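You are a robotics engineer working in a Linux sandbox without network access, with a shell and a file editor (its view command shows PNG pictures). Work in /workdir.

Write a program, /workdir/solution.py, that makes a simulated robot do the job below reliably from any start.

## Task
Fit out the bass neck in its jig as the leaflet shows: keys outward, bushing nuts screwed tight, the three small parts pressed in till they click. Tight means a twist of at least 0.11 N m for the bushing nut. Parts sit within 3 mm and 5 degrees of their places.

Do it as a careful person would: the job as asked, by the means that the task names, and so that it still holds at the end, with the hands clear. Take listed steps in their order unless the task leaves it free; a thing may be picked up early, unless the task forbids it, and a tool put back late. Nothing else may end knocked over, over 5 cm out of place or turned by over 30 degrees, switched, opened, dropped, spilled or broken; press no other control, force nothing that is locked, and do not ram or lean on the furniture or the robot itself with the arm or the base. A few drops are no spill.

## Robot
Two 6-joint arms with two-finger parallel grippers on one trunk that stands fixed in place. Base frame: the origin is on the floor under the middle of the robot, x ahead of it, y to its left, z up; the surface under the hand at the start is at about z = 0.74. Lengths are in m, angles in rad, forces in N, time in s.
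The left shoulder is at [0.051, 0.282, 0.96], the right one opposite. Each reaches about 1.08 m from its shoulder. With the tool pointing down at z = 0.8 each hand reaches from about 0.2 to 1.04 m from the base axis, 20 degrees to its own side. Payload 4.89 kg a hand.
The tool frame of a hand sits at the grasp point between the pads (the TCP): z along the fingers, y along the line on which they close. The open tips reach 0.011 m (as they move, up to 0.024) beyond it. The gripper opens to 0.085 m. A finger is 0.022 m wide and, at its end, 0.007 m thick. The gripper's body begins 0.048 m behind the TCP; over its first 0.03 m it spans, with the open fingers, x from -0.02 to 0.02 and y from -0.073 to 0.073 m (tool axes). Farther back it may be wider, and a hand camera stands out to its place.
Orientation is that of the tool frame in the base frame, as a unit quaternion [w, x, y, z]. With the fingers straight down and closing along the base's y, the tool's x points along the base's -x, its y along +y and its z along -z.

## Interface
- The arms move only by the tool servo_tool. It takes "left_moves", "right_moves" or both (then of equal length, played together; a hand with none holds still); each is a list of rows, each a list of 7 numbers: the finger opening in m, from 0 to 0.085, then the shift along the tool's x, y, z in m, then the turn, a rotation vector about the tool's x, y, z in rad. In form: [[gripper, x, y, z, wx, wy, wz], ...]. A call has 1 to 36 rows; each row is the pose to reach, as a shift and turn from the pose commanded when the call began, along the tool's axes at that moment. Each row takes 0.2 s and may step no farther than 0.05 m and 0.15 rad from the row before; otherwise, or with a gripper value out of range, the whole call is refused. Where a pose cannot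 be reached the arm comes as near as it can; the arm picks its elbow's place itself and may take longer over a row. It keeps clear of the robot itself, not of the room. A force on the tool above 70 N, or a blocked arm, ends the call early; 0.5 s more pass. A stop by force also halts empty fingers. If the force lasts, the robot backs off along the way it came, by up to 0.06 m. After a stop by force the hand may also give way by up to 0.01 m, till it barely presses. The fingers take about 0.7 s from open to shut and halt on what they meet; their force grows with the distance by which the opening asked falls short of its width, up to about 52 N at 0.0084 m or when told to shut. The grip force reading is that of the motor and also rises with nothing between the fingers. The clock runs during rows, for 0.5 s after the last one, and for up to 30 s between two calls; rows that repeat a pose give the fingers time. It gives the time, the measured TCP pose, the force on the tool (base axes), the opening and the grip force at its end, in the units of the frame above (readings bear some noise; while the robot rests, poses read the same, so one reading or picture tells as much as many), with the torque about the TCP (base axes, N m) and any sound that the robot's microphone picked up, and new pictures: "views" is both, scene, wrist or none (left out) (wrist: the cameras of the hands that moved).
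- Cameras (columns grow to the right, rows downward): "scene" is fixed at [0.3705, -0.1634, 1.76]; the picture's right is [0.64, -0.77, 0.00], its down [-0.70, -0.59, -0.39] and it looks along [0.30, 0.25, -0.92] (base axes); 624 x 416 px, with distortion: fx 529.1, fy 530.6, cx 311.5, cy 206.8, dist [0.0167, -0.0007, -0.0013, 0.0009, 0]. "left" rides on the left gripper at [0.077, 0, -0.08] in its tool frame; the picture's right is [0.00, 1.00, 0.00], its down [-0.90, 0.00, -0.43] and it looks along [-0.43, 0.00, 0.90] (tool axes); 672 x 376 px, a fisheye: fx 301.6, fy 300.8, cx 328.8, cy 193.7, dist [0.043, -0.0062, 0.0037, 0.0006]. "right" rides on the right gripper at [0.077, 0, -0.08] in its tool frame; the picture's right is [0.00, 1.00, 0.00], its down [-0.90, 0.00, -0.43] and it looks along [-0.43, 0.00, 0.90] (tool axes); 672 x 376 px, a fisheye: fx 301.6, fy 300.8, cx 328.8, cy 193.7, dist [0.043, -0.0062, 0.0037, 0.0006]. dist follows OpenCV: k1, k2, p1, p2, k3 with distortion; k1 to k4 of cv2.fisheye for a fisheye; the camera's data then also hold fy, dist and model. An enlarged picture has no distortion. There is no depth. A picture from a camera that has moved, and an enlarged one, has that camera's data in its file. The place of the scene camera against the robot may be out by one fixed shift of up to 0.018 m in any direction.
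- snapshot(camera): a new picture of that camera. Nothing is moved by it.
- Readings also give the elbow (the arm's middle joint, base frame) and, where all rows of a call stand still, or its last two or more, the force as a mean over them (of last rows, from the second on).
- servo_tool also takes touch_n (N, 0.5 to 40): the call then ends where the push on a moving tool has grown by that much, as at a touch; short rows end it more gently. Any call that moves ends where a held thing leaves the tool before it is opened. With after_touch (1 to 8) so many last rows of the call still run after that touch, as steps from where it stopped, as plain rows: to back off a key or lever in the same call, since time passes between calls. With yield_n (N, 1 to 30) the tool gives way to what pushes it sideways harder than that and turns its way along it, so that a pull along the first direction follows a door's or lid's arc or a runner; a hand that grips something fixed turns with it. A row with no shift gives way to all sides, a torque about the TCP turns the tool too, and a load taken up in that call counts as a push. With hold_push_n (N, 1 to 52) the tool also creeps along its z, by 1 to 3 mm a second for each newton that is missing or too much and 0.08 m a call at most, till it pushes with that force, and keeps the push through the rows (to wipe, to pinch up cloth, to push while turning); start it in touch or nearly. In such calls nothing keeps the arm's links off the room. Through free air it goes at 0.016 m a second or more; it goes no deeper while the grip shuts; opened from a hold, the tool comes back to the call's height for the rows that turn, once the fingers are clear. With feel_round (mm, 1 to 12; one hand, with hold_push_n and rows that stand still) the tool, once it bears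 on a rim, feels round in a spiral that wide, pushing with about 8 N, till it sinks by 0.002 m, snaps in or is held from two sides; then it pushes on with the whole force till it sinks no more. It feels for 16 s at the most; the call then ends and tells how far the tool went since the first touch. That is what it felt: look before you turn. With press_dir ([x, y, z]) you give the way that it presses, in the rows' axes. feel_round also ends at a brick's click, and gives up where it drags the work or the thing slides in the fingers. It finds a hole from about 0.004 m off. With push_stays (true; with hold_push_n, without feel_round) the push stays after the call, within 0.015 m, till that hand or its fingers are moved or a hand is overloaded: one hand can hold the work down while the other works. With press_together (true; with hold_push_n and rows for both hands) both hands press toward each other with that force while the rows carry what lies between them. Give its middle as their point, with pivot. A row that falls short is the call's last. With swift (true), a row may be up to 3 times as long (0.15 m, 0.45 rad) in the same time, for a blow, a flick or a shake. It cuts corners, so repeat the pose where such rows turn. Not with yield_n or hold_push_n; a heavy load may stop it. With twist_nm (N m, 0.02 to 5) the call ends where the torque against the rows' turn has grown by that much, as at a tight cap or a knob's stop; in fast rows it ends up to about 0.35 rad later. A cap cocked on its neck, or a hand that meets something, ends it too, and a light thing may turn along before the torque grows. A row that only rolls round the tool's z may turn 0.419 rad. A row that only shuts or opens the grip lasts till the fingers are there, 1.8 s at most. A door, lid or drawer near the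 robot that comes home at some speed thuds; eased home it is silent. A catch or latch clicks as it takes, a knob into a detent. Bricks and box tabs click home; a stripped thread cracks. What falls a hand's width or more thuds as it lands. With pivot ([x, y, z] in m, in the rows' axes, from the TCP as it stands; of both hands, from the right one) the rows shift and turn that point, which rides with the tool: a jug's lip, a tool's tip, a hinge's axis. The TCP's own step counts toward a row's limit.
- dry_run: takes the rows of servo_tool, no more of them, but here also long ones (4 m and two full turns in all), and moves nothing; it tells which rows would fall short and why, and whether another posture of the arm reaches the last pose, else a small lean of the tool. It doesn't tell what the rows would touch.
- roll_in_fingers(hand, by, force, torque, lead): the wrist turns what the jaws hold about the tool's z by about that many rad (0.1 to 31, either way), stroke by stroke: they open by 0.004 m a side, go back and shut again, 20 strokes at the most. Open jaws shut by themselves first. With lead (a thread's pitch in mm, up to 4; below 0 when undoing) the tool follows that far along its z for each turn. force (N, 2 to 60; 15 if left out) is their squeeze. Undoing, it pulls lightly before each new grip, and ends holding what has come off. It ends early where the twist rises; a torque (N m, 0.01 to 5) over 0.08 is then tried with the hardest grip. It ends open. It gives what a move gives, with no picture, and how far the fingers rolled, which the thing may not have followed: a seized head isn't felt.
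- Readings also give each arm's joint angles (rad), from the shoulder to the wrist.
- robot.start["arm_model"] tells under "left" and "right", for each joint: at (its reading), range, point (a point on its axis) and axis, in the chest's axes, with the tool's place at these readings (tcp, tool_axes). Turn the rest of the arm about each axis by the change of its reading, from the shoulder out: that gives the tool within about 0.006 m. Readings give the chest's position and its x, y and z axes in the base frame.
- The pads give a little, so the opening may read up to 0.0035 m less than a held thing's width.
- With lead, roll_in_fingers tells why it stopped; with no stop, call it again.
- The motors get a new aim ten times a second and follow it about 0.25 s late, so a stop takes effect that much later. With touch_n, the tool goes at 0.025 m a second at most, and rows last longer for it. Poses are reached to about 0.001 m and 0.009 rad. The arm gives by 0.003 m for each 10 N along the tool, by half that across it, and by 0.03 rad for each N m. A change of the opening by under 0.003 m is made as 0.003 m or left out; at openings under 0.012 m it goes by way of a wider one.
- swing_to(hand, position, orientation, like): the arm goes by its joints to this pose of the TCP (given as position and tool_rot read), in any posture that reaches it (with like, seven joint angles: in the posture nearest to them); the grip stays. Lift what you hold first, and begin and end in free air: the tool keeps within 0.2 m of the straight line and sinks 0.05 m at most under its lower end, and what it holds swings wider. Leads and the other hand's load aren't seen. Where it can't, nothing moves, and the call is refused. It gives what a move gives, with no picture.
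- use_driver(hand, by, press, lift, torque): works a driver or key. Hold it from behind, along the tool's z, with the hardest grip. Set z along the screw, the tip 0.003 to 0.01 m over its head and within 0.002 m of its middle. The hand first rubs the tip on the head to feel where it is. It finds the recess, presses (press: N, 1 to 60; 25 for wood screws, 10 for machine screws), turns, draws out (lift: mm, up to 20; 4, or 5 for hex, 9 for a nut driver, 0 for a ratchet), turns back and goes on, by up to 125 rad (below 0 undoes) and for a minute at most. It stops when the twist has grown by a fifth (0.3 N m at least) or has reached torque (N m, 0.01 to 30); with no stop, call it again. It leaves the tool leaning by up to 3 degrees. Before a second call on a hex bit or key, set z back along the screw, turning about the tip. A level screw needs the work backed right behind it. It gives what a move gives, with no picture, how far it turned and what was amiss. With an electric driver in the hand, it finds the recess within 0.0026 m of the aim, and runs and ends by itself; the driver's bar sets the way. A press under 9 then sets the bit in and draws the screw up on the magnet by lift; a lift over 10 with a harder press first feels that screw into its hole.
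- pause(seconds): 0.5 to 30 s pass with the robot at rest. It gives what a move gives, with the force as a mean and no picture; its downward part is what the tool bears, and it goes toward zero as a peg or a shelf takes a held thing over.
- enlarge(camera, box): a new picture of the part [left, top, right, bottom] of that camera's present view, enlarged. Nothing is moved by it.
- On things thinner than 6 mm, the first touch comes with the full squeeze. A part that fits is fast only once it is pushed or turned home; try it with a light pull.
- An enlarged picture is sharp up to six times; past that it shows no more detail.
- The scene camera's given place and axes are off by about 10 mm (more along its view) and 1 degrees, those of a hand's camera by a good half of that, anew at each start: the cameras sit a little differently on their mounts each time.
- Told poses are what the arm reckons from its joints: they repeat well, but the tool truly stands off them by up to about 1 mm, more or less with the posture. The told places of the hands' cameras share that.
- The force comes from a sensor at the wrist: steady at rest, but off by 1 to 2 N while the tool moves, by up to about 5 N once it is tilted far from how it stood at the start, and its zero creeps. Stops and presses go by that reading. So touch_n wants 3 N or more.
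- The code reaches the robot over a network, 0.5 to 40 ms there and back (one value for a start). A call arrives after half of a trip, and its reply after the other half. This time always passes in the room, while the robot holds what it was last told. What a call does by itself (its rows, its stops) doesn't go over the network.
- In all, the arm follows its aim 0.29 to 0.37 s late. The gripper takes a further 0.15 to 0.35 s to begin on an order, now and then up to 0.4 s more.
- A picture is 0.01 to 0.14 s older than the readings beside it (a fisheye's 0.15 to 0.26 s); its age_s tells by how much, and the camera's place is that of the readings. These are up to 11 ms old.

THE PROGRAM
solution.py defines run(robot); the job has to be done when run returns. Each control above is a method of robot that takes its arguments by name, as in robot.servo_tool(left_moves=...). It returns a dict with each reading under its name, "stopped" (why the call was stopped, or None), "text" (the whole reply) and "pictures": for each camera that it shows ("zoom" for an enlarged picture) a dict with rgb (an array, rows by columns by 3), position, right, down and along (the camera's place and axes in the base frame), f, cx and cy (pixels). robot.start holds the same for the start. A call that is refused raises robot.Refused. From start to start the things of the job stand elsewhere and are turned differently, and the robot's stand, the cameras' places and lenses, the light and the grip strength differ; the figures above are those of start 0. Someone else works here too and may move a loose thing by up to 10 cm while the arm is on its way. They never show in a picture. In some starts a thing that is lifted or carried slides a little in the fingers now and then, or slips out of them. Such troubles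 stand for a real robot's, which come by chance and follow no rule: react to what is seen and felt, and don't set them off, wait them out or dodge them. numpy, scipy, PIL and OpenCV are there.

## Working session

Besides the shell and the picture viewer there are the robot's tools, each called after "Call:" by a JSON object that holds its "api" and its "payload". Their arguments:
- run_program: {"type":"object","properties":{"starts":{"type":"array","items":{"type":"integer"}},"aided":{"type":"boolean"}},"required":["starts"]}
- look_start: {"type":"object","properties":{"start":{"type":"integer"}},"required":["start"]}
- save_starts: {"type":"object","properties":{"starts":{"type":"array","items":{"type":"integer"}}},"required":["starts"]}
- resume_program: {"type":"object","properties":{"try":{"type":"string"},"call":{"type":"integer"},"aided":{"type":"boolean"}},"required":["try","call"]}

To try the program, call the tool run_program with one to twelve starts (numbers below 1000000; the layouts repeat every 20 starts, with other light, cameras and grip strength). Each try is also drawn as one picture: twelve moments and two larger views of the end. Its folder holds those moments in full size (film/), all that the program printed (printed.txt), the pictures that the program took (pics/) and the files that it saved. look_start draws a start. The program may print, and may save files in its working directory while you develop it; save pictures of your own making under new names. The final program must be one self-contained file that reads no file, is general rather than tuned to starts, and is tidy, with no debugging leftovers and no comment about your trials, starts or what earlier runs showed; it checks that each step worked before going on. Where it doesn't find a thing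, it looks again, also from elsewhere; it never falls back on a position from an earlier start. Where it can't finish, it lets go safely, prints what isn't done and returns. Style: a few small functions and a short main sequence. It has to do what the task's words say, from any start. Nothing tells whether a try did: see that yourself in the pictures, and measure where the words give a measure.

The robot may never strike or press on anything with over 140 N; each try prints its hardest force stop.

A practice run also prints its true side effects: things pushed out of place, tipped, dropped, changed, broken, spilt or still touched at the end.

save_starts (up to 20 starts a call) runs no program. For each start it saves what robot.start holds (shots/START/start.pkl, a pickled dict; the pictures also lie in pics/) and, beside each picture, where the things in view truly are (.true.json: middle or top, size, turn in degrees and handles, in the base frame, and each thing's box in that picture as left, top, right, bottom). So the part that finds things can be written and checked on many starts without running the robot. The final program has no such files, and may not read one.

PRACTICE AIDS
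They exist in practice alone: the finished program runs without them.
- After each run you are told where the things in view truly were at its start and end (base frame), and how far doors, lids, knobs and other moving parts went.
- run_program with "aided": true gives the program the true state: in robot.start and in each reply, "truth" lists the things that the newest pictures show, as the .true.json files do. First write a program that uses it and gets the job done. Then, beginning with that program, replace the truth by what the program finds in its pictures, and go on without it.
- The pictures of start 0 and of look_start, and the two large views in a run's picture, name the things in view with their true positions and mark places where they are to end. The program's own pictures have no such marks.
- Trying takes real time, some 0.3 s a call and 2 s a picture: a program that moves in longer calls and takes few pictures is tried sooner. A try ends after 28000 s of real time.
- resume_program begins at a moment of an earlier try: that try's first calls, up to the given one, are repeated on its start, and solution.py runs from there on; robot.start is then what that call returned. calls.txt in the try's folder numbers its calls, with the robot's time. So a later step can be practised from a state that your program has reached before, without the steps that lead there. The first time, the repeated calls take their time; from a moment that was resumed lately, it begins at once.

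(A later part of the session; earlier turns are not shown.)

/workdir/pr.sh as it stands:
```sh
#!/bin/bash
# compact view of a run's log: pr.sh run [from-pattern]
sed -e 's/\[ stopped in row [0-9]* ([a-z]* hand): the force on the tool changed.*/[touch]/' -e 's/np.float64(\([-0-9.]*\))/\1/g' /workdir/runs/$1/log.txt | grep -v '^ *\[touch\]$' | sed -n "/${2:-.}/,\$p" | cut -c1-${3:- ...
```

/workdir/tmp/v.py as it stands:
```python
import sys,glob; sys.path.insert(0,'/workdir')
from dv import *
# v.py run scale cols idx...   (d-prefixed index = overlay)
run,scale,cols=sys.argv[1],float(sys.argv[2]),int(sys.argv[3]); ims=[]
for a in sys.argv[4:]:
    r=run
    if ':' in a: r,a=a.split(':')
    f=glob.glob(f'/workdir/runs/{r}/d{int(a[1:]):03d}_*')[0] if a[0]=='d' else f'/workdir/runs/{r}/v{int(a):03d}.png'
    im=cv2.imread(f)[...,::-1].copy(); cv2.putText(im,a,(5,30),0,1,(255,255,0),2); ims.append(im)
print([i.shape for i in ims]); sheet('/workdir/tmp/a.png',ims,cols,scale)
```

```bash
cd /workdir; F='^ *spot\|^ *$\|^ *sight\|^ *base \[\|^ *rim\|^ *down False'; echo == 61; ./pr.sh 039_start61 "DROP of bushing nut at .587" 150 | grep -v "$F" | head -24; echo == 74;  ./pr.sh 039_start74 "DROP of bass" 150 | grep -v "$F" | head -50 | grep -v "examine\|more"; echo == 64; ./pr.sh 039_start64 "DROP of bass" 150 | grep -v "$F" | head -120 | grep -v "examine 0\.[0-4]\|more 0\.[0-4]"
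```

```text
== 61
PRACTICE DROP of bushing nut at [587.2  76.5 859.2]
Trouble: the bushing nut has slipped out
== state 12 at call 794, real 1635 s, cpu 358 s, sim 1593.5
-- step 8 bushing nut
    survey 4 [222]
    examine 0.44 ('bushing nut', '[671.9  62.6 775.4] yaw 36.6 tilt 99.6') [226, 227]
      more 0.38 ('bushing nut', '[699.3  71.3 777.4] yaw -172.8 tilt 111.3') [226, 227, 228, 229]
    examine 0.45 ('bushing nut', '[635.5 -14.  810.4] yaw -178.4 tilt 111.0') [230, 231]
      more 0.35 ('bushing nut', '[619.3 -12.1 804.7] yaw 60.4 tilt 97.7') [230, 231, 232, 233]
    examine 0.52 ('bushing nut', '[535.5  70.7 776. ] yaw 157.7 tilt 99.1') [234, 235]
      more 0.42 ('bushing nut', '[541.2  69.7 764. ] yaw 51.2 tilt 4.6') [234, 235, 236, 237]
    examine 0.49 ('bushing nut', '[662.  138.7 775.8] yaw -110.9 tilt 101.3') [238, 239]
      more 0.42 ('bushing nut', '[661.9 138.7 775.9] yaw -109.4 tilt 101.8') [238, 239, 240, 241]
    survey 28 [242]
    examine 0.00 None []
    examine 0.39 ('bushing nut', '[681.3 404.7 751.4] yaw 157.6 tilt 100.4') [270, 271]
    examine 0.00 None []
    examine 0.31 ('bushing nut', '[ 868.6 -496.2  747.1] yaw -115.1 tilt 60.3') [272]
    examine 0.37 ('bushing nut', '[ 297.  -522.8  753.5] yaw 60.4 tilt 102.7') [273, 274]
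    examine 0.49 ('bushing nut', '[680.9 468.1 750.9] yaw -122.3 tilt 94.4') [275, 276]
      more 0.33 ('bushing nut', '[680.8 468.  750.8] yaw -124.5 tilt 93.9') [275, 276, 277, 278]
    examine 0.45 ('bushing nut', '[ 468.1 -522.9  753.6] yaw 61.8 tilt 103.4') [279, 280]
      more 0.42 ('bushing nut', '[ 478.9 -522.9  753.6] yaw 61.5 tilt 102.5') [279, 280, 281, 282]
    examine 0.00 None []
== 74
PRACTICE DROP of bass neck at [ 702.8 -242.8  883.2]
Trouble: the bass neck has slipped out
== state 6 at call 478, real 969 s, cpu 194 s, sim 1011.7
-- step 4 bass neck
    survey 28 [133]
    big bass neck 0.23 [ 634.1 -277.4  740. ] yaw -82.0 tilt 0.0
      aslant 0.015 0.20 [723.3 -35.1 747.2] yaw 94.5 tilt 4.5
      aslant 0.015 0.24 [698.6 362.1 726.4] yaw -90.2 tilt 4.5
      aslant 0.015 0.62 [924.3  11.5 778.6] yaw -96.1 tilt 151.2
      aslant 0.015 0.52 [ 896.  -398.1  783.6] yaw 80.7 tilt 155.3
      aslant 0.04 0.86 [709.9 -53.  773.3] yaw -93.7 tilt 5.5
    head 0.62 [-0.4  0.3 -0. ] yaw -0.9 tilt 0.5 [177, 178]
    head 0.63 [ 0.4 -0.3 -0.5] yaw 1.1 tilt 0.6 [177, 178]
    head 0.61 [ 0.3 -0.6  0.3] yaw -2.5 tilt 1.3 [177, 178]
    head 0.66 [ 0.3 -0.   0.1] yaw -0.2 tilt 0.4 [177, 178]
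    neck 0.87 [709.7 -53.2 772.8] yaw -93.7 tilt 6.1 [179, 180, 181]
Trouble: the neck is out of the fingers' reach
== state 7 at call 610, real 1295 s, cpu 295 s, sim 1326.2
-- step 4 bass neck
    head 0.61 [-0.3  0.5  0. ] yaw -0.6 tilt 0.3 [182, 183]
    head 0.63 [ 0.5 -0.4 -0.5] yaw 1.1 tilt 0.7 [182, 183]
    head 0.65 [ 0.3 -1.1  0.1] yaw -1.2 tilt 2.2 [182, 183]
    head 0.66 [ 0.3 -0.2  0.1] yaw -0.3 tilt 0.3 [182, 183]
    neck 0.83 [709.6 -53.1 773.1] yaw -93.7 tilt 6.4 [184, 185, 186]
Trouble: the neck is out of the fingers' reach
== state 8 at call 628, real 1327 s, cpu 296 s, sim 1367.4
-- step 4 bass neck
    head 0.62 [-0.4  0.3  0.2] yaw -0.8 tilt 0.6 [187, 188]
    head 0.63 [ 0.3 -0.4 -0.2] yaw 1.1 tilt 0.6 [187, 188]
    head 0.59 [ 0.5 -1.4  0.6] yaw -2.2 tilt 2.3 [187, 188]
    head 0.65 [ 0.3 -0.1  0.5] yaw -0.1 tilt 0.4 [187, 188]
    neck 0.86 [709.5 -53.1 772.9] yaw -93.6 tilt 6.0 [189, 190, 191]
Trouble: the neck is out of the fingers' reach
== state 9 at call 646, real 1357 s, cpu 297 s, sim 1408.5
-- step 4 bass neck
    head 0.62 [-0.3  0.5  0. ] yaw -0.6 tilt 0.4 [192, 193]
    head 0.63 [ 0.4 -0.4 -0.7] yaw 1.1 tilt 0.6 [192, 193]
    head 0.62 [ 0.  -0.8  0.2] yaw 0.1 tilt 1.9 [192, 193]
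    head 0.66 [ 0.2 -0.1 -0. ] yaw -0.3 tilt 0.3 [192, 193]
    neck 0.84 [709.7 -52.9 772.2] yaw -93.7 tilt 6.2 [194, 195, 196]
Trouble: the neck is out of the fingers' reach
== state 10 at call 664, real 1387 s, cpu 298 s, sim 1451.4
== 64
PRACTICE DROP of bass neck at [625.3 -47.6 882.1]
Trouble: the bass neck has slipped out
== state 7 at call 625, real 1134 s, cpu 178 s, sim 1309.9
-- step 4 bass neck
    survey 25 [181]
    big bass neck 0.23 [ 559.6 -126.   740. ] yaw -88.1 tilt 0.0
      aslant 0.015 0.21 [514.1 137.4 742.8] yaw 75.6 tilt 13.8
      aslant 0.015 0.22 [604.1 511.5 718.1] yaw -100.0 tilt 24.1
      aslant 0.015 0.73 [739.1 145.7 764.8] yaw -170.7 tilt 178.7
    examine 1.16 ('bushing nut', '[428.9 -10.8 740.4] yaw 28.9 tilt 0.9') [206, 207]
    examine 1.16 ('bushing nut', '[388.9 227.5 741.1] yaw 36.4 tilt 0.9') [208, 209]
    examine 1.16 ('bushing nut', '[415.8  64.1 741. ] yaw -165.4 tilt 0.7') [210, 211]
    examine 1.33 ('string retainer', '[332.6 328.  740.1] yaw 9.5 tilt 1.3') [212, 213]
    examine 1.18 ('bushing nut', '[699.  263.2 740.7] yaw -174.1 tilt 0.6') [214, 215]
    examine 1.29 ('truss rod cover', '[369.8 -97.5 747.5] yaw 75.0 tilt 177.8') [216, 217]
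    examine 1.30 ('string nut', '[292.7 274.6 742.1] yaw 38.8 tilt 89.1') [218, 219]
    head 0.30 [-0.   0.7 -1.4] yaw 0.3 tilt 0.4 [220, 221]
    head 0.57 [ 0.  -0.1 -0.2] yaw -0.2 tilt 0.5 [220, 221]
    head 0.64 [-0.3 -0.4  0.3] yaw 0.4 tilt 0.2 [220, 221]
    head 0.65 [-0.1  0.2  0. ] yaw -0.2 tilt 0.4 [220, 221]
    neck 0.83 [739.  145.4 765.8] yaw 111.1 tilt 179.2 [222, 223, 224]
    merit -1.01 of 228
    pick left bass neck 225 e 0.66 [ 0.   0.2 -0. ] yaw -93
      grip 45.3 of 46.3 36.2 [ 0.1 -0.3  0. ] [0.  0.1 0.3]
      [ stopped in row 13 (left hand): the held thing left the tool; the commanded pose is now the measured one | heard thud ]
Trouble: the bass neck has slipped out
== state 8 at call 764, real 1426 s, cpu 241 s, sim 1626.4
-- step 0 machine head
    survey 4 [226]
    survey 25 [244]
    examine 0.50 ('machine head', '[805.9  70.4 740.1] yaw -140.7 tilt 0.3') [275, 276]
Trouble: no loose machine head is found
== state 9 at call 970, real 2248 s, cpu 609 s, sim 2324.5
-- step 0 machine head
    survey 4 [295]
Trouble: no loose machine head is found
== state 10 at call 1033, real 2533 s, cpu 728 s, sim 2581.3
-- step 0 machine head
    survey 4 [313]
Trouble: no loose machine head is found
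== state 11 at call 1091, real 2780 s, cpu 829 s, sim 2809.4
-- step 0 machine head
    survey 4 [329]
Trouble: no loose machine head is found
== state 12 at call 1149, real 3024 s, cpu 927 s, sim 3037.0
-- step 0 machine head
    survey 4 [345]
Trouble: no loose machine head is found
== state 13 at call 1207, real 3273 s, cpu 1031 s, sim 3265.8
-- step 0 machine head
    survey 4 [361]
Trouble: no loose machine head is found
== state 14 at call 1272, real 3550 s, cpu 1144 s, sim 3524.2
-- step 0 machine head
    survey 4 [379]
Trouble: no loose machine head is found
== state 15 at call 1330, real 3781 s, cpu 1239 s, sim 3747.6
-- step 0 machine head
    survey 4 [395]
```

```bash
cd /workdir && F='^ *spot\|^ *$\|^ *sight\|^ *base \[\|^ *rim\|^ *down False'; ./pr.sh 039_start68 "DROP of bass" 230 | grep -v "$F" | grep -v "examine 0\.[0-4]\|more 0\.[0-4]" | head -64; echo ...;  ./pr.sh 039_start68 "DROP of string nut" 150 | grep -v "$F" | grep -v "examine 0\.[0-4]\|more 0\.[0-4]" | head -64
```

```text
PRACTICE DROP of bass neck at [ 608.3 -179.3  884.2]
Trouble: the bass neck has slipped out
== state 6 at call 441, real 976 s, cpu 269 s, sim 897.4
-- step 4 bass neck
    survey 25 [119]
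    big bass neck 0.23 [ 560.4 -223.   740. ] yaw -87.9 tilt 0.0
      aslant 0.015 0.28 [ 561.9 -233.9  737.1] yaw -89.8 tilt 3.8
      aslant 0.015 0.24 [ 575.3 -589.5  737.5] yaw 94.1 tilt 4.3
      aslant 0.015 0.71 [734.4  24.7 765.7] yaw 107.3 tilt 178.9
    examine 1.26 ('bushing nut', '[373.5  81.5 740.2] yaw 13.1 tilt 1.6') [144, 145]
    examine 1.21 ('bushing nut', '[409.6 156.2 740.3] yaw -151.7 tilt 1.2') [146, 147]
    examine 1.39 ('string retainer', '[476.6 -82.3 739.9] yaw 174.8 tilt 0.5') [148, 149]
    examine 1.22 ('bushing nut', '[419.6 249.5 740.2] yaw -159.0 tilt 1.2') [150, 151]
    examine 1.20 ('bushing nut', '[473.6 275.3 740.3] yaw -138.8 tilt 1.6') [152, 153]
    examine 1.32 ('string nut', '[417.8 -40.2 742.5] yaw -11.9 tilt 88.1') [154, 155]
    examine 1.34 ('truss rod cover', '[756.4 183.6 740.2] yaw 102.0 tilt 0.8') [156, 157]
    head 0.60 [ 0.2  0.4 -0.2] yaw -0.1 tilt 0.8 [158, 159]
    head 0.67 [ 0.3 -0.5 -0.2] yaw 0.4 tilt 0.7 [158, 159]
    head 0.66 [-0.1  0.3  0.8] yaw 0.1 tilt 0.2 [158, 159]
    head 0.66 [ 0.2 -0.2  0.3] yaw -0.5 tilt 0.3 [158, 159]
    neck 0.81 [734.4  24.6 765.2] yaw 159.7 tilt 179.5 [160, 161, 162]
    merit -0.93 of 210
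    pick right bass neck 163 e 0.63 [ 0.5  0.8 -0. ] yaw 86
      grip 45.6 of 46.3 29.4 [-1.   0.6  1.9] [0.1 0.1 0.7]
    handover True right 51.7 45.6 [2.2 1.  1.3] [-0.1 -0.3 -0.2]
    merit 0.53 of 2
      [ stopped in row 4 (left hand): the force on the tool passed its limit at 105 N (the readings are from after the stop); the commanded pose is now the me | heard  ]
    short [ 352.3 -172.3  791.2] yaw 0.0 tilt 180.0 [-19.2  34.   18.4] [ 0.908  0.55   0.     1.791  2.361  1.59  -0.557] time_s: 1241.3
left_position: [0.3328, -0.1397, 0.8093]
left_tool_rot: [0.011, 0.669, 0.743, 0.007]
left_contact_force: [-4.2, 9.6, -0.3]
left_wrist_torque: [-0.33, -0.57, 1.06]
left_grip_width: 0.08
Trouble: the left hand has not got to where it should
      [ stopped in row 5 (left hand): the held thing left the tool; the commanded pose is now the measured one | heard  ]
Trouble: the bass neck has slipped out
== state 7 at call 600, real 1321 s, cpu 334 s, sim 1250.0
-- step 4 bass neck
    survey 25 [164]
    big bass neck 0.80 [ 422.7 -333.9  740. ] yaw 111.3 tilt 0.0
    examine 1.16 ('bushing nut', '[409.5 156.3 740.6] yaw 25.9 tilt 1.0') [189, 190]
    examine 1.22 ('bushing nut', '[382.2  85.7 740.2] yaw -136.3 tilt 1.0') [191, 192]
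    examine 1.14 ('bushing nut', '[419.5 249.2 740.6] yaw -157.7 tilt 0.8') [193, 194]
    examine 1.37 ('string retainer', '[476.3 -82.5 740.3] yaw 175.2 tilt 1.1') [195, 196]
    examine 1.18 ('bushing nut', '[473.5 275.5 740.9] yaw -138.9 tilt 1.1') [197, 198]
    examine 1.31 ('truss rod cover', '[756.2 183.7 740.7] yaw 102.1 tilt 0.7') [199, 200]
    examine 1.37 ('string nut', '[417.9 -40.2 742.8] yaw -12.0 tilt 88.0') [201, 202]
    head 0.53 [ 0.2  0.3 -0.1] yaw -0.2 tilt 0.2 [203, 204]
    head 0.58 [ 0.6 -0.3 -0.2] yaw 0.7 tilt 0.9 [203, 204]
    head 0.55 [-0.   0.5 -0. ] yaw -0.3 tilt 0.6 [203, 204]
    head 0.54 [-0.1 -0.1  0.2] yaw -0.4 tilt 0.4 [203, 204]
    neck 0.82 [ 422.7 -333.8  740.2] yaw 111.3 tilt 0.2 [205, 206, 207]
    merit -0.20 of 24
    pick right bass neck 208 e 0.77 [ 0.  -0.2 -0. ] yaw -69
      grip 46.4 of 46.3 29.9 [-0.5  1.2  0.8] [-0.3 -0.5 -0.3]
      load [ 0.1  1.  -3.7] [-0.07  0.04 -0.03]
    neck in [ 0.1 -0.2  0.2] [-0.2  1.6 -2.8] [-0.15 -0.01 -0.06]
    neck 0.77 [561.5  53.4 772.8] yaw -89.9 tilt 0.7 [213, 214, 215]
    head 0.62 [0.4 0.1 0.6] yaw -0.1 tilt 0.4 [216, 217]
    head 0.69 [ 0.1 -0.2  0.8] yaw 0.4 tilt 0.6 [216, 217]
    head 0.61 [0.6 0.3 0.5] yaw 1.0 tilt 0.6 [216, 217]
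    head 0.65 [ 0.4 -0.3  0.1] yaw -0.3 tilt 0.6 [216, 217]
== state 8 at call 769, real 1606 s, cpu 359 s, sim None
-- step 5 bushing nut
...
PRACTICE DROP of string nut at [385.5 -31.1 789.3]
Trouble: the string nut has slipped out
== state 15 at call 1135, real 2204 s, cpu 403 s, sim 2230.7
-- step 9 string nut
    survey 4 [289]
    examine 1.27 ('string nut', '[374.5 -39.6 743.5] yaw 61.5 tilt 91.2') [293, 294]
    examine 1.29 ('string nut', '[374.5 -39.7 742.9] yaw 61.1 tilt 89.6') [295, 296]
    merit 3.57 of 4
    pick left string nut 297 e 0.82 [ 0.  -0.1  0. ] yaw -119
      grip 42.8 of 42.8 17.6 [-0.6  0.8  7.7] [-0.3 -0.2  0.1]
    merit 4.34 of 54
    set down [373.    2.  741.8] yaw 120.0 tilt 17.6 [ 0.7 -0.5  0.2] yaw -60 pitch -62
    examine 1.33 ('string nut', '[374.4   1.  750. ] yaw 146.5 tilt 179.9') [299, 300]
    merit 2.06 of 12
    pick left string nut 301 e 0.76 [ 0.1 -0.7  0. ] yaw -60
      grip 42.8 of 42.8 17.7 [1.7 1.6 6.1] [ 0.8  0.1 -1.1]
    merit 2.35 of 60
    set down [374.8  -1.1 746.8] yaw 120.0 tilt 108.1 [0.1 0.3 0.4] yaw -60 pitch -62
    examine 1.29 ('string nut', '[369.6   9.1 742.9] yaw -60.2 tilt 90.4') [303, 304]
    merit 3.56 of 4
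    pick right string nut 305 e 0.80 [-0.2  0.   0. ] yaw 120
      down True [ 0.9 -0.3 -2.1]
      grip 42.8 of 42.8 17.4 [-0.5  0.4  0.1] [ 0.7 -0.2  0.1]
    merit 4.34 of 62
    set down [373.1   4.9 741.4] yaw -120.0 tilt 18.4 [-0.4  0.3  0.3] yaw 60 pitch -62
    examine 1.36 ('string nut', '[372.7   5.3 750.8] yaw -98.6 tilt 179.5') [307, 308]
    merit 2.07 of 12
    pick right string nut 309 e 0.75 [-0.1  0.1 -0. ] yaw 60
      grip 42.8 of 42.8 16.9 [-1.1  0.   3. ] [-0.   0.5 -2.4]
    merit 2.35 of 64
    set down [374.8   8.  747.3] yaw -120.1 tilt 108.5 [-0.1 -0.9  0. ] yaw 60 pitch -62
    examine 1.30 ('string nut', '[368.7  -2.4 742.5] yaw 60.6 tilt 88.8') [311, 312]
    merit 3.59 of 4
    pick left string nut 313 e 0.83 [-0.1 -0.4  0. ] yaw -119
      down True [ 0.3  0.2 -1.6]
      grip 42.8 of 42.8 17.4 [0.9 0.5 0.7] [0.4 0.2 0.3]
    merit 4.35 of 60
    set down [373.    2.1 742.9] yaw 119.7 tilt 16.8 [0.4 0.1 0.3] yaw -60 pitch -62
    examine 1.32 ('string nut', '[373.9   0.7 751. ] yaw 82.8 tilt 179.7') [315, 316]
    merit 2.07 of 12
    pick left string nut 317 e 0.76 [-0.2 -0.2 -0. ] yaw -60
      grip 42.8 of 42.8 17.3 [0.6 0.9 5. ] [ 0.3  0.2 -2.2]
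    merit 2.35 of 62
    set down [374.8  -1.1 746.8] yaw -60.4 tilt 108.1 [-0.3  0.6  0.2] yaw -60 pitch -62
    examine 1.30 ('string nut', '[368.7   9.5 743. ] yaw -59.6 tilt 90.0') [319, 320]
    merit 3.57 of 4
    pick right string nut 321 e 0.79 [-0.  -0.3  0. ] yaw 120
      down True [-0.   0.6 -1.7]
      grip 42.8 of 42.8 17.5 [-0.5  0.1  0.4] [0.1 0.7 0.2]
    merit 4.34 of 62
    set down [373.1   4.9 741.9] yaw -119.9 tilt 18.0 [0.4 0.1 0. ] yaw 60 pitch -62
Trouble: the string nut does not come to stand
== state 16 at call 1356, real 2554 s, cpu 420 s, sim 2666.3
-- step 9 string nut
    examine 1.36 ('string nut', '[372.9   4.5 751. ] yaw -99.1 tilt 179.4') [323, 324]
    merit 2.07 of 12
    pick right string nut 325 e 0.74 [-0.2  0.1 -0. ] yaw 60
      grip 42.8 of 42.8 17.8 [-2.  -0.1 -0.2] [ 0.2 -0.1 -2.4]
    merit 2.35 of 64
    set down [374.8   8.  746.9] yaw -120.1 tilt 108.6 [-0.3 -0.   0.1] yaw 60 pitch -62
    examine 1.29 ('string nut', '[368.2  -3.  742.5] yaw 60.8 tilt 88.8') [327, 328]
    merit 3.59 of 4
    pick left string nut 329 e 0.82 [-0.3 -0.2  0. ] yaw -119
      down True [ 0.1  0.2 -1.7]
```

```bash
cd /workdir && ls runs/039_start68/film; sed -n '585,601p' runs/039_start68/calls.txt | cut -c1-200; python3 tmp/v.py 039_start68 0.4 4 295 296 299 300 303 304 307 308
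```

```text
00_0s.png
01_58s.png
02_150s.png
03_264s.png
04_444s.png
05_702s.png
06_1076s.png
07_1325s.png
08_1635s.png
09_2013s.png
10_2750s.png
11_3100s.png
585 1226.4 s servo_tool
586 1227.9 s servo_tool
587 1230.6 s servo_tool
588 1231.8 s servo_tool
589 1232.7 s servo_tool
590 1235.5 s servo_tool
591 1237.0 s servo_tool
592 1237.8 s servo_tool
593 1240.1 s servo_tool
594 1241.3 s servo_tool
595 1242.8 s servo_tool
596 1244.2 s servo_tool
597 1245.7 s servo_tool
598 1247.9 s servo_tool
599 1249.2 s servo_tool
600 1250.0 s servo_tool
601 1254.7 s servo_tool
[(672, 672, 3), (672, 672, 3), (672, 672, 3), (672, 672, 3), (672, 672, 3), (672, 672, 3), (672, 672, 3), (672, 672, 3)]
```

View /workdir/tmp/a.png

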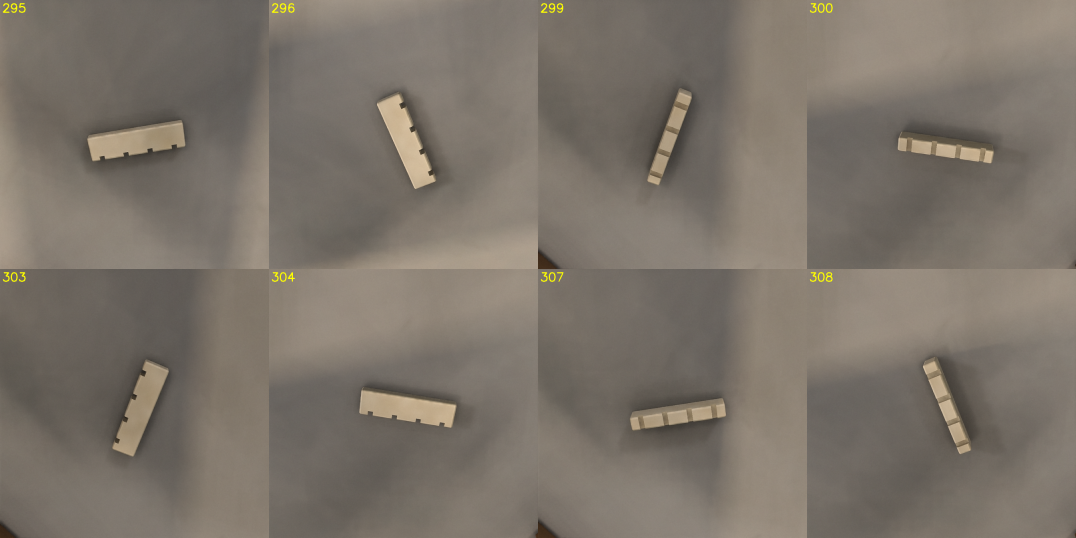

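```bash
cd /workdir && wc -l src/*.py && cat src/a_geometry.py src/b_shapes.py src/c_vision.py
```

```text
   97 src/a_geometry.py
  185 src/b_shapes.py
  192 src/c_vision.py
  207 src/d_hand.py
   88 src/e_jig.py
  236 src/f_bench.py
  242 src/g_survey.py
  256 src/h_handle.py
  312 src/i_fit.py
 1815 total
"""Fit out a bass neck in its jig, in the order of the leaflet.

Things are found by fitting the edges of their solid models to pictures from the hand cameras.
A pose is a 4 x 4 matrix in metres; the models are drawn in millimetres.
"""
from dataclasses import dataclass
from functools import lru_cache
from itertools import islice, product

import cv2
import numpy as np
from numpy.linalg import inv, norm
from scipy import fft
from scipy.ndimage import gaussian_filter, grey_opening, maximum_filter
from scipy.optimize import least_squares
from scipy.spatial import ConvexHull
from scipy.spatial.transform import Rotation

MM = 1e-3
TABLE = 0.74
X, Y, Z = np.eye(3)
DOWN = np.diag([-1.0, 1.0, -1.0])


class Trouble(Exception):
    """A step has not gone as it should."""
def log(*a, **k): print('   ', *a, **k)  #D
def snap(*a, **k): pass  #D
def checkpoint(*a, **k): pass  #D
def mm(v): return (np.asarray(v) * 1e3).round(1)  #D
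def pp(T): return f"{mm(T[:3, 3])} yaw {np.degrees(yaw_of(T)):.1f} tilt {np.degrees(tilt_of(T)):.1f}"  #D


# ---------------------------------------------------------------- poses

def rot(vector):
    return Rotation.from_rotvec(vector).as_matrix()


def rotvec(R):
    return Rotation.from_matrix(R[:3, :3]).as_rotvec()


def pose(p=(0, 0, 0), R=np.eye(3)):
    T = np.eye(4)
    T[:3, :3], T[:3, 3] = R, p
    return T


def apply(T, points):
    return np.asarray(points) @ T[:3, :3].T + T[:3, 3]


def raised(T, height):
    return pose(height * Z) @ T


def turned(T, point, vector):
    return pose(point, rot(vector)) @ pose(-point) @ T


def wrap(angle):
    return (angle + np.pi) % (2 * np.pi) - np.pi


def bearing(vector):
    return np.arctan2(vector[1], vector[0])


def yaw_of(T):
    return np.arctan2(T[1, 0] - T[0, 1], T[0, 0] + T[1, 1])


def levelled(T, height=TABLE):
    return pose([*T[:2, 3], height], rot(yaw_of(T) * Z))


def swing(a, b):
    """The shortest rotation vector that takes the unit vector a to b."""
    axis = np.cross(a, b)
    return np.arctan2(norm(axis), a @ b) * (axis / norm(axis) if norm(axis) > 1e-9 else X)


def tilt_of(T):
    return np.arccos(np.clip(T[2, 2], -1, 1))


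def gap(A, B):
    """The distance and the angle between two poses."""
    return norm(A[:3, 3] - B[:3, 3]), norm(rotvec(inv(A) @ B))


def tool_pose(p, yaw=0.0, pitch=0.0):
    """Fingers down and the camera behind them as seen along yaw; pitch swings the fingers ahead."""
    return pose(p, rot(yaw * Z) @ rot(-pitch * Y) @ DOWN)


# ---------------------------------------------------------------- models

def ring(radius, at=(0, 0), corners=24, phase=0.0):
    a = (np.arange(corners) + phase) * 2 * np.pi / corners
    return radius * np.c_[np.cos(a), np.sin(a)] + at


def rect(x0, x1, y0, y1):
    return np.array([[x0, y0], [x1, y0], [x1, y1], [x0, y1]], float)


def mirrored(half):
    return np.r_[half, np.array(half)[::-1] * [1, -1]]


def level(outline, z):
    return np.c_[outline, np.full(len(outline), z)]


def prism(outline, z0, z1):
    return np.r_[level(outline, z0), level(outline, z1)]


def box(x0, x1, y0, y1, z0, z1):
    return prism(rect(x0, x1, y0, y1), z0, z1)


def lathe(*profile):
    return np.concatenate([level(ring(radius), z) for radius, z in profile])


def rounded_box(a, b, height, radius):
    steps = np.linspace(0, np.pi / 2, 4)
    ball = [[np.cos(u) * np.cos(w), np.cos(u) * np.sin(w), np.sin(u)] for u in steps for w in steps]
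    corner = radius * (np.array(ball) - 1) + [a, b, height / 2]
    return np.concatenate([corner * signs for signs in product((1, -1), repeat=3)]) + height / 2 * Z


def hull_edges(points):
    """Ends, the two face normals and the sharpness of every edge of a convex solid."""
    hull = ConvexHull(points)
    for i, (corners, neighbours) in enumerate(zip(hull.simplices, hull.neighbors)):
        for k, j in enumerate(neighbours):
            m, n = hull.equations[i, :3], hull.equations[j, :3]
            if j > i and m @ n < 0.9999:
                yield points[corners[k - 1]], points[corners[k - 2]], m, n, m @ n < 0.8


class Shape:
    """Convex solids, marks (outline, face normal) on them, and blocks that only hide and collide."""

    def __init__(self, solids=(), marks=(), blocks=(), pitch=1.3):
        self.points = np.concatenate([*solids, *blocks]) * MM
        self.middle = (self.points.min(0) + self.points.max(0)) / 2
        self.radius = norm(self.points - self.middle, axis=1).max()
        self.planes = [np.unique(ConvexHull(p).equations.round(5), axis=0) * [1, 1, 1, MM]
                       for p in [*solids, *blocks]]
        self.balls = [(p.mean(0) * MM, norm(p - p.mean(0), axis=1).max() * MM) for p in [*solids, *blocks]]
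        lines = [edge for solid in solids for edge in hull_edges(solid)]
        lines += [(a, b, n, n, True) for loop, n in marks for a, b in zip(loop, np.roll(loop, -1, 0))]
        samples = []
        for a, b, m, n, sharp in lines:
            count = int(np.ceil(norm(b - a) / pitch))
            samples += [[*(a + (b - a) * (i + 0.5) / count) * MM, *(b - a) / count * MM, *m, *n, sharp]
                        for i in range(count)]
        self.samples = np.reshape(samples, (-1, 13))
        self.cloud = np.r_[self.points, self.samples[:, :3]]

    def hides(self, points, eye):
        """Which points the shape hides from the eye, all in its own frame."""
        rays = (eye - points) / norm(eye - points, axis=1)[:, None]
        hidden = np.zeros(len(points), bool)
        for planes, (centre, radius) in zip(self.planes, self.balls):
            near = ~hidden & ((rays @ (eye - centre)) ** 2 > norm(eye - centre) ** 2 - radius ** 2)
            if near.any():
                rate = planes[:, :3] @ rays[near].T + 1e-12
                cross = -(planes[:, :3] @ points[near].T + planes[:, 3:] + 0.1 * MM) / rate
                hidden[near] = (cross * (rate < 0)).max(0) < np.where(rate > 0, cross, 9).min(0)
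        return hidden

    def edges(self, eye):
        """Middles and spans of the pieces of edge that the eye sees."""
        s = self.samples
        first, second = (np.sum((eye - s[:, :3]) * s[:, k:k + 3], 1) > 0 for k in (6, 9))
        s = s[np.where(s[:, 12] > 0, first | second, first ^ second)]
        s = s[~self.hides(s[:, :3], eye)]
        return s[:, :3], s[:, 3:6]

    def distance(self, points, lift=1.0):
        """About how far each point lies outside; with lift, height over a top face counts more."""
        return np.min([((points @ p[:, :3].T + p[:, 3]) * np.where(p[:, 2] > 0.95, lift, 1)).max(1)
                       for p in self.planes], axis=0)


POSTS = [(-26, 25), (-26, -25), (26, 25), (26, -25)]


def jig_shape():
    pockets = [rect(x - 13.55, x + 13.55, y - 13.55, y + 13.55) for x, y in POSTS]
    plate = rect(-62.7, 62.1, -92, 92)
    marks = [(level(o, z), Z) for o in [*pockets, plate] for z in (18, 24)]
    marks += [(level(rect(62.1, 440, -40, 40), 12), Z)]
    blocks = [prism(plate, 0, 18), box(62, 440, -40, 40, 0, 12), box(390, 430, -38, 38, 12, 32),
              box(390, 430, -38, -29.5, 32, 44), box(390, 430, 29.5, 38, 32, 44)]
    blocks += [box(a, b, -92, 92, 18, 24) for a, b in ((-62.7, -39.55), (-12.45, 12.45), (39.55, 62.1))]
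    blocks += [box(-62.7, 62.1, a, b, 18, 24) for a, b in ((-92, -38.55), (-11.45, 11.45), (38.55, 92))]
    return Shape([], marks, blocks, pitch=3)


def neck_shape():
    paddle = np.array([(66, 33.5), (56, 37.3), (46, 38.8), (16, 38.8), (-19, 40.5), (-34, 39.5), (-46, 36.5),
                       (-56, 31), (-60.3, 23.5), (-60.6, 15), (-51, -23), (-46, -32), (-39, -36.8), (-24, -39),
                       (46, -38.8), (56, -37.3), (66, -33.5)])
    throat = mirrored([(66, 33.5), (76, 27.5), (86, 23.3), (99.3, 21)])
    shaft = mirrored([(112, 21.5), (442, 28)])
    frets = 112 + 508 * (1 - 2 ** (-np.arange(18) / 12))
    dots = [((frets[n - 1] + frets[n]) / 2, y)
            for n, y in ((3, 0), (5, 0), (7, 0), (9, 0), (12, 11), (12, -11), (15, 0))]
    face = [np.r_[throat[3::-1], paddle[1:-1], throat[:3:-1]], ring(2.85, (52, 0)), rect(72.5, 89.5, -3.75, 3.75)]
    face += [ring(7.45, at) for at in POSTS]
    inlays = [ring(3, at, 12) for at in dots] + [rect(x - 0.8, x + 0.8, -21, 21) for x in frets[1:]]
    marks = [(level(o, 14.3), Z) for o in face] + [(level(o, 24.7), Z) for o in inlays]
    marks += [(level(o, -0.1), -Z) for o in face] + [(level(shaft * [1, 1.03], 15), -Z)]
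    solids = [prism(shaft, 20.5, 24.4), box(99.5, 105, -21.4, 21.4, 17.5, 20.4)]
    back = np.r_[prism(shaft, 15, 20.5), level(shaft * [1, 0.85], 6), level(shaft * [1, 0.45], 0)]
    blocks = [prism(paddle, 0, 14.2), prism(throat * [1, 0.9], 0, 14.2), box(99.3, 112, -21.4, 21.4, 0, 17.4),
              back, box(380, 442, -26, 26, 0, 20.5)]
    return Shape(solids, marks, blocks, pitch=2)


def head_shape():
    key = mirrored([(30.3, 3), (33, 7.6), (38, 11.1), (44, 13.4), (50, 14.2), (54.5, 13), (57.5, 8.6), (58.8, 3)])
    shaft, boss = (lathe((r, a), (r, b))[:, [0, 2, 1]] + 7 * Z for r, a, b in ((2.3, 18.3, 30.3), (3.2, 13, 18.3)))
    return Shape([rounded_box(13, 13, 14, 1.5), lathe((6.85, 14), (6.85, 17.6), (4.75, 20.2)),
                  lathe((4.75, 20.2), (4.75, 51), (3.5, 53)), prism(key[:, ::-1], 6.8, 8.7), shaft, boss],
                 [(level(rect(-12.3, 12.3, -12.3, 12.3), 13.9), Z)])


def nut_shape():
    solids = [lathe((6.85, 0), (6.85, 4.6)), lathe((10.95, 4.6), (10.95, 5.5)),
              prism(ring(9.25, corners=6, phase=0.5), 5.5, 15.4)]
    return Shape(solids, [(level(ring(5.2), 15.4), Z), (level(ring(5.2), 0), -Z)])


def string_nut_shape():
    notches = [(y - 1.2, y + 1.2) for y in (-16.5, -5.5, 5.5, 16.5)]
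    marks = [(level(rect(-3, 3, a, b), 11), Z) for a, b in notches]
    marks += [(level(rect(a, b, 9.3, 11), 3 * s)[:, [2, 0, 1]], s * X) for a, b in notches for s in (1, -1)]
    return Shape([rounded_box(3, 21.4, 11, 0.5)], marks)


def cover_shape():
    outline = mirrored([(16.2, 11), (3.6, 10.9), (-2.9, 9.8), (-9.4, 8.5), (-13.9, 6.6), (-16.9, 3.7), (-18, 0.8)])
    return Shape([prism(outline, 5, 7.6), box(-7.7, 7.7, -3.1, 3.1, 0, 5)], [(level(outline * [0.96, 0.935], 8), Z)])


def retainer_shape():
    return Shape([lathe((1.5, 0), (2.35, 1), (2.35, 8)), lathe((5.95, 8), (5.95, 11)),
                  lathe((5.95, 11), (7.95, 12), (7.95, 18.3), (7.2, 19))])


def board_shape():
    pegs = [lathe((3.9, 12), (3.9, 19)) + [x, y, 0] for x, y in product((-26, 26), (-68, -20))]
    rails = [box(-15, 15, y, y + 3, 12, 15) for y in (63.5, 73.5)] + [box(x, x + 4, 21, 31, 12, 18) for x in (11, 33)]
    holes = [(level(outline, 12), Z) for outline in (rect(15, 33, 22, 30), ring(2.8, (-30, 26), 12))]
    return Shape([box(-52, 52, -92, 92, 0, 12), *pegs, *rails], holes, pitch=2.5)


def tip_reach(opening):
    """How far the fingertips stand out beyond the TCP."""
    return np.interp(opening, [0, 0.02, 0.04, 0.06, 0.075, 0.085], [24.0, 24.2, 22.3, 18.9, 14.6, 10.9]) * MM


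@lru_cache
def hand_shape(opening_mm, whole=False):
    """The fingers, which the hand's camera sees, or the whole hand."""
    g, e = opening_mm / 2, tip_reach(opening_mm * MM) / MM
    finger = [box(-11, 11, g, g + 7, e - 39, e), box(-8, 8, g + 7, g + 13.5, e - 39, e - 6),
              np.r_[level(rect(-14, 14, g, g + 31), e - 39), prism(rect(-19, 19, 6, 63 + g / 4), -92, -68)]]
    palm = np.r_[level(rect(-20, 20, -25, 25), -47), level(rect(-24, 24, -42, 42), -80)]
    body = [lathe((30, -80), (38, -95), (44, -260)),
            box(-54, -28, -18, 18, -135, -83), box(38, 101, -24, 24, -122, -77)]
    return Shape([palm, *finger] + [p * [1, -1, 1] for p in finger] + body * whole, pitch=6)


# ---------------------------------------------------------------- pictures

BINS = 8
CAMERA = pose([0.077, 0, -0.08], np.array([[0, -0.9026, -0.4305], [1, 0, 0], [0, -0.4305, 0.9026]]))


class View:
    """An enlarged picture with its camera, and what stands in the way in it."""

    def __init__(self, picture, hand):
        self.rgb, self.f, self.centre = picture["rgb"], picture["f"], np.array([picture["cx"], picture["cy"]])
        axes = rot(rotvec(np.array([picture["right"], picture["down"], picture["along"]]).T))
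        self.told_tool, self.on_tool = hand.told, inv(hand.told) @ pose(picture["position"], axes)
        self.fingers = hand_shape(round(hand.width / MM))
        self.place(hand.world, hand.mount)

    def place(self, world, mount):
        """Puts the camera where the corrections for its arm and for its mount say."""
        self.tool = world @ self.told_tool
        self.T = self.tool @ pose(self.on_tool[:3, 3] + mount[:3], rot(mount[3:]) @ self.on_tool[:3, :3])

    @property
    @lru_cache(12)
    def image(self):
        return cv2.GaussianBlur(np.sqrt(self.rgb.astype(np.float32) + 10), (0, 0), 0.8)

    @property
    def eye(self):
        return self.T[:3, 3]

    def project(self, points):
        local = (np.asarray(points) - self.eye) @ self.T[:3, :3]
        return self.centre + self.f * local[..., :2] / np.maximum(local[..., 2:], 1e-3)

    def shows(self, points, margin=4):
        pixels = self.project(points)
        return np.all((pixels > margin) & (pixels < np.array(self.rgb.shape[1::-1]) - margin), axis=-1)

    def sample(self, image, points):
        pixels = self.project(points).astype(np.float32)
        return cv2.remap(image, pixels[..., 0], pixels[..., 1], cv2.INTER_LINEAR)

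    def free(self, points, others=()):
        """Which points are in the picture and hidden neither by the hand nor by the others."""
        free = self.shows(points)
        for shape, T in [(self.fingers, self.tool), *others]:
            free &= ~shape.hides(apply(inv(T), points), apply(inv(T), self.eye))
        return free

    def outline(self, shape, T, others=()):
        """The visible edge points of a shape at T, with their pixels, normals and lengths in pixels."""
        points, spans = shape.edges(apply(inv(T), self.eye))
        free = self.free(apply(T, points), others)
        points, spans = points[free], spans[free]
        pixels = self.project(apply(T, points))
        along = self.project(apply(T, points + spans)) - pixels
        length = norm(along, axis=1) + 1e-9
        return points, pixels, along[:, ::-1] * [1, -1] / length[:, None], length

    def nearest_edges(self, pixels, normals, reach):
        """The offset along each normal to the likeliest edge within reach, and its contrast."""
        if not len(pixels):
            return np.zeros(0), np.zeros(0)
        steps = np.arange(-reach - 1.5, reach + 1.6, 0.5)
        profile = 0
        for side in (-1, 0, 1):
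            grid = (pixels + side * normals[:, ::-1] * [1, -1])[:, None] + normals[:, None] * steps[:, None]
            profile += cv2.remap(self.image, grid.astype(np.float32), None, cv2.INTER_LINEAR,
                                 borderMode=cv2.BORDER_REPLICATE) / 3
        slope = norm(profile[:, 4:] - profile[:, :-4], axis=2)
        before, here, after, steps = slope[:, :-2], slope[:, 1:-1], slope[:, 2:], steps[3:-3]
        merit = ((here > before) & (here >= after)) * np.sqrt(here.clip(0, 1.5)) * np.exp(-0.85 * (steps / reach) ** 2)
        best = np.arange(len(pixels)), merit.argmax(1)
        bend = np.minimum(before[best] - 2 * here[best] + after[best], -1e-6)
        found = merit[best] > 0
        return (steps[best[1]] + 0.25 * (before[best] - after[best]) / bend) * found, here[best] * found

    def matches(self, shape, T, reach, others=()):
        """Model points, the pixels where their edges were found, their normals and weights."""
        points, pixels, normals, length = self.outline(shape, T, others)
        offset, contrast = self.nearest_edges(pixels, normals, reach)
        weight = np.sqrt((contrast / 0.6).clip(0, 1) * (length / 3).clip(0, 1))
        return points, pixels + normals * offset[:, None], normals, weight

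    def misfit(self, T, points, pixels, normals):
        return np.sum((self.project(apply(T, points)) - pixels) * normals, 1)

    def slopes(self, points, normals):
        """How the offset along each normal grows with a shift of its point."""
        local = (points - self.eye) @ self.T[:3, :3]
        inward = -np.sum(normals * local[:, :2], 1) / local[:, 2]
        return self.f / local[:, 2:] * np.c_[normals, inward] @ self.T[:3, :3].T

    def pixels_per_mm(self, point):
        return self.f * MM / norm(point - self.eye)

    @lru_cache(8)
    def field(self, shrink):
        """How much more of an edge there is at each pixel than round about it: a map for each direction, stacked."""
        image = cv2.resize(self.image, None, fx=1 / shrink, fy=1 / shrink, interpolation=cv2.INTER_AREA)
        du, dv = (cv2.Sobel(image, -1, k, 1 - k, scale=0.25) for k in (1, 0))
        uu, uv, vv = (np.einsum("ijk,ijk->ij", a, b) for a, b in ((du, du), (du, dv), (dv, dv)))
        angle, strength = np.arctan2(2 * uv, uu - vv), (uu + vv) / (uu + vv + 0.25)
        maps = []
        for k in range(BINS):
            edge = strength * np.exp(5 * (np.cos(angle - 2 * np.pi * k / BINS) - 1)).astype(np.float32)
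            edge = cv2.GaussianBlur(cv2.dilate(edge, np.ones((3, 3))), (0, 0), 0.8)
            maps.append((100 * (edge - 0.7 * cv2.blur(edge, (21, 21)))).round().astype(np.int8))
        return np.concatenate(maps)

    def scores(self, shape, T, shifts, others=()):
        """The millimetres of the shape's edges that the view bears out at each shift, and their whole length."""
        points, pixels, normals, length = self.outline(shape, T, others)
        scale = self.pixels_per_mm(apply(T, shape.middle))
        shrink = max(1, round(scale / 2))
        field, pixels = self.field(shrink), (pixels + 0.5) / shrink - 0.5
        if not len(points):
            return np.zeros(len(shifts)), 0
        pixels[:, 1] += np.round(np.arctan2(normals[:, 1], normals[:, 0]) / np.pi * BINS) % BINS * len(field) / BINS
        u, v = (np.float32(np.c_[self.slopes(apply(T, points), np.eye(2)[[k] * len(points)]) / shrink, pixels[:, k]])
                @ np.float32(np.c_[shifts, np.ones(len(shifts))]).T for k in (0, 1))
        return np.float32(length / scale) @ cv2.remap(field, u, v, cv2.INTER_NEAREST) / 100, length.sum() / scale


def square(half, pitch):
    ticks = np.arange(-half, half + pitch / 2, pitch)
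    return level(list(product(ticks, ticks)), 0)


def ranked(entries):
    return sorted(entries, key=lambda entry: -entry[0])


def scan(views, shape, poses, shifts, others=()):
    """Each pose at the best of the shifts, with its score; the best first."""
    found = []
    for T in poses:
        seen, whole = (sum(terms) for terms in zip(*(view.scores(shape, T, shifts, others) for view in views)))
        found.append((seen.max() / (whole + 10), pose(shifts[seen.argmax()]) @ T))
    return ranked(found)


def climb(views, shape, T, stride, sizes, others=()):
    """The score and the pose that strides in height, roll, pitch and yaw lead to from T."""
    for size in sizes:
        moves = size * np.multiply(list(product((0, -1, 1), repeat=4)), stride)
        poses = [raised(turned(T, apply(T, shape.middle), T[:3, :3] @ move[1:]), move[0]) for move in moves]
        score, T = scan(views, shape, poses, square(size * stride[0], size * stride[0] / 5), others)[0]
    return score, T


LYING = np.array([20 * MM, 20 * MM, 0.01 * MM, 1e-4, 1e-4, 1])
RESTING = np.array([20 * MM, 20 * MM, 0.7 * MM, 0.04, 0.04, 1])
AFLOAT = np.array([20 * MM, 20 * MM, 10 * MM, 0.01, 0.01, 0.1])
ASLANT = np.array([20 * MM, 20 * MM, 20 * MM, 0.2, 0.2, 1])


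def refine(views, shape, T, slack=LYING, reaches=(3, 2, 1.2, 0.7, 0.4), others=(), frame=None):
    """The pose near T that fits the views best. Slack is how far it may shift and turn along
    the axes of frame; reaches, in millimetres, how far off an edge may lie in each round."""
    frame = pose(apply(T, shape.middle)) if frame is None else frame
    local, change = inv(frame) @ T, np.zeros(6)
    for reach in reaches:
        pixels = [max(2, reach * view.pixels_per_mm(apply(T, shape.middle))) for view in views]
        found = [view.matches(shape, T, wide, others) for view, wide in zip(views, pixels)]
        for _ in range(3):
            rows, errors = [np.diag(1 / slack)], [change / slack]
            for view, wide, (points, targets, normals, weight) in zip(views, pixels, found):
                error = view.misfit(T, points, targets, normals)
                weight = weight / np.hypot(1, 3 * error / wide) * 2 / wide
                slope = view.slopes(apply(T, points), normals) @ frame[:3, :3]
                lever = apply(inv(frame) @ T, points) - change[:3]
                rows.append(np.c_[slope, np.cross(lever, slope)] * weight[:, None])
                errors.append(error * weight)
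            change -= np.linalg.lstsq(np.concatenate(rows), np.concatenate(errors), rcond=None)[0]
            T = frame @ pose(change[:3], rot(change[3:])) @ local
    return T


def evidence(views, shape, T, others=(), reach=0.5):
    """The share of the shape's visible edges that the views bear out, from 0 to 1."""
    seen = total = 0
    for view in views:
        _, pixels, normals, length = view.outline(shape, T, others)
        scale = view.pixels_per_mm(apply(T, shape.middle))
        wide = max(1.5, reach * scale)
        offset, contrast = view.nearest_edges(pixels, normals, wide)
        seen += length @ ((contrast / 0.6).clip(0, 1) * np.exp(-(offset / wide) ** 2)) / scale
        total += length.sum() / scale
    return seen / (total + 10)
```

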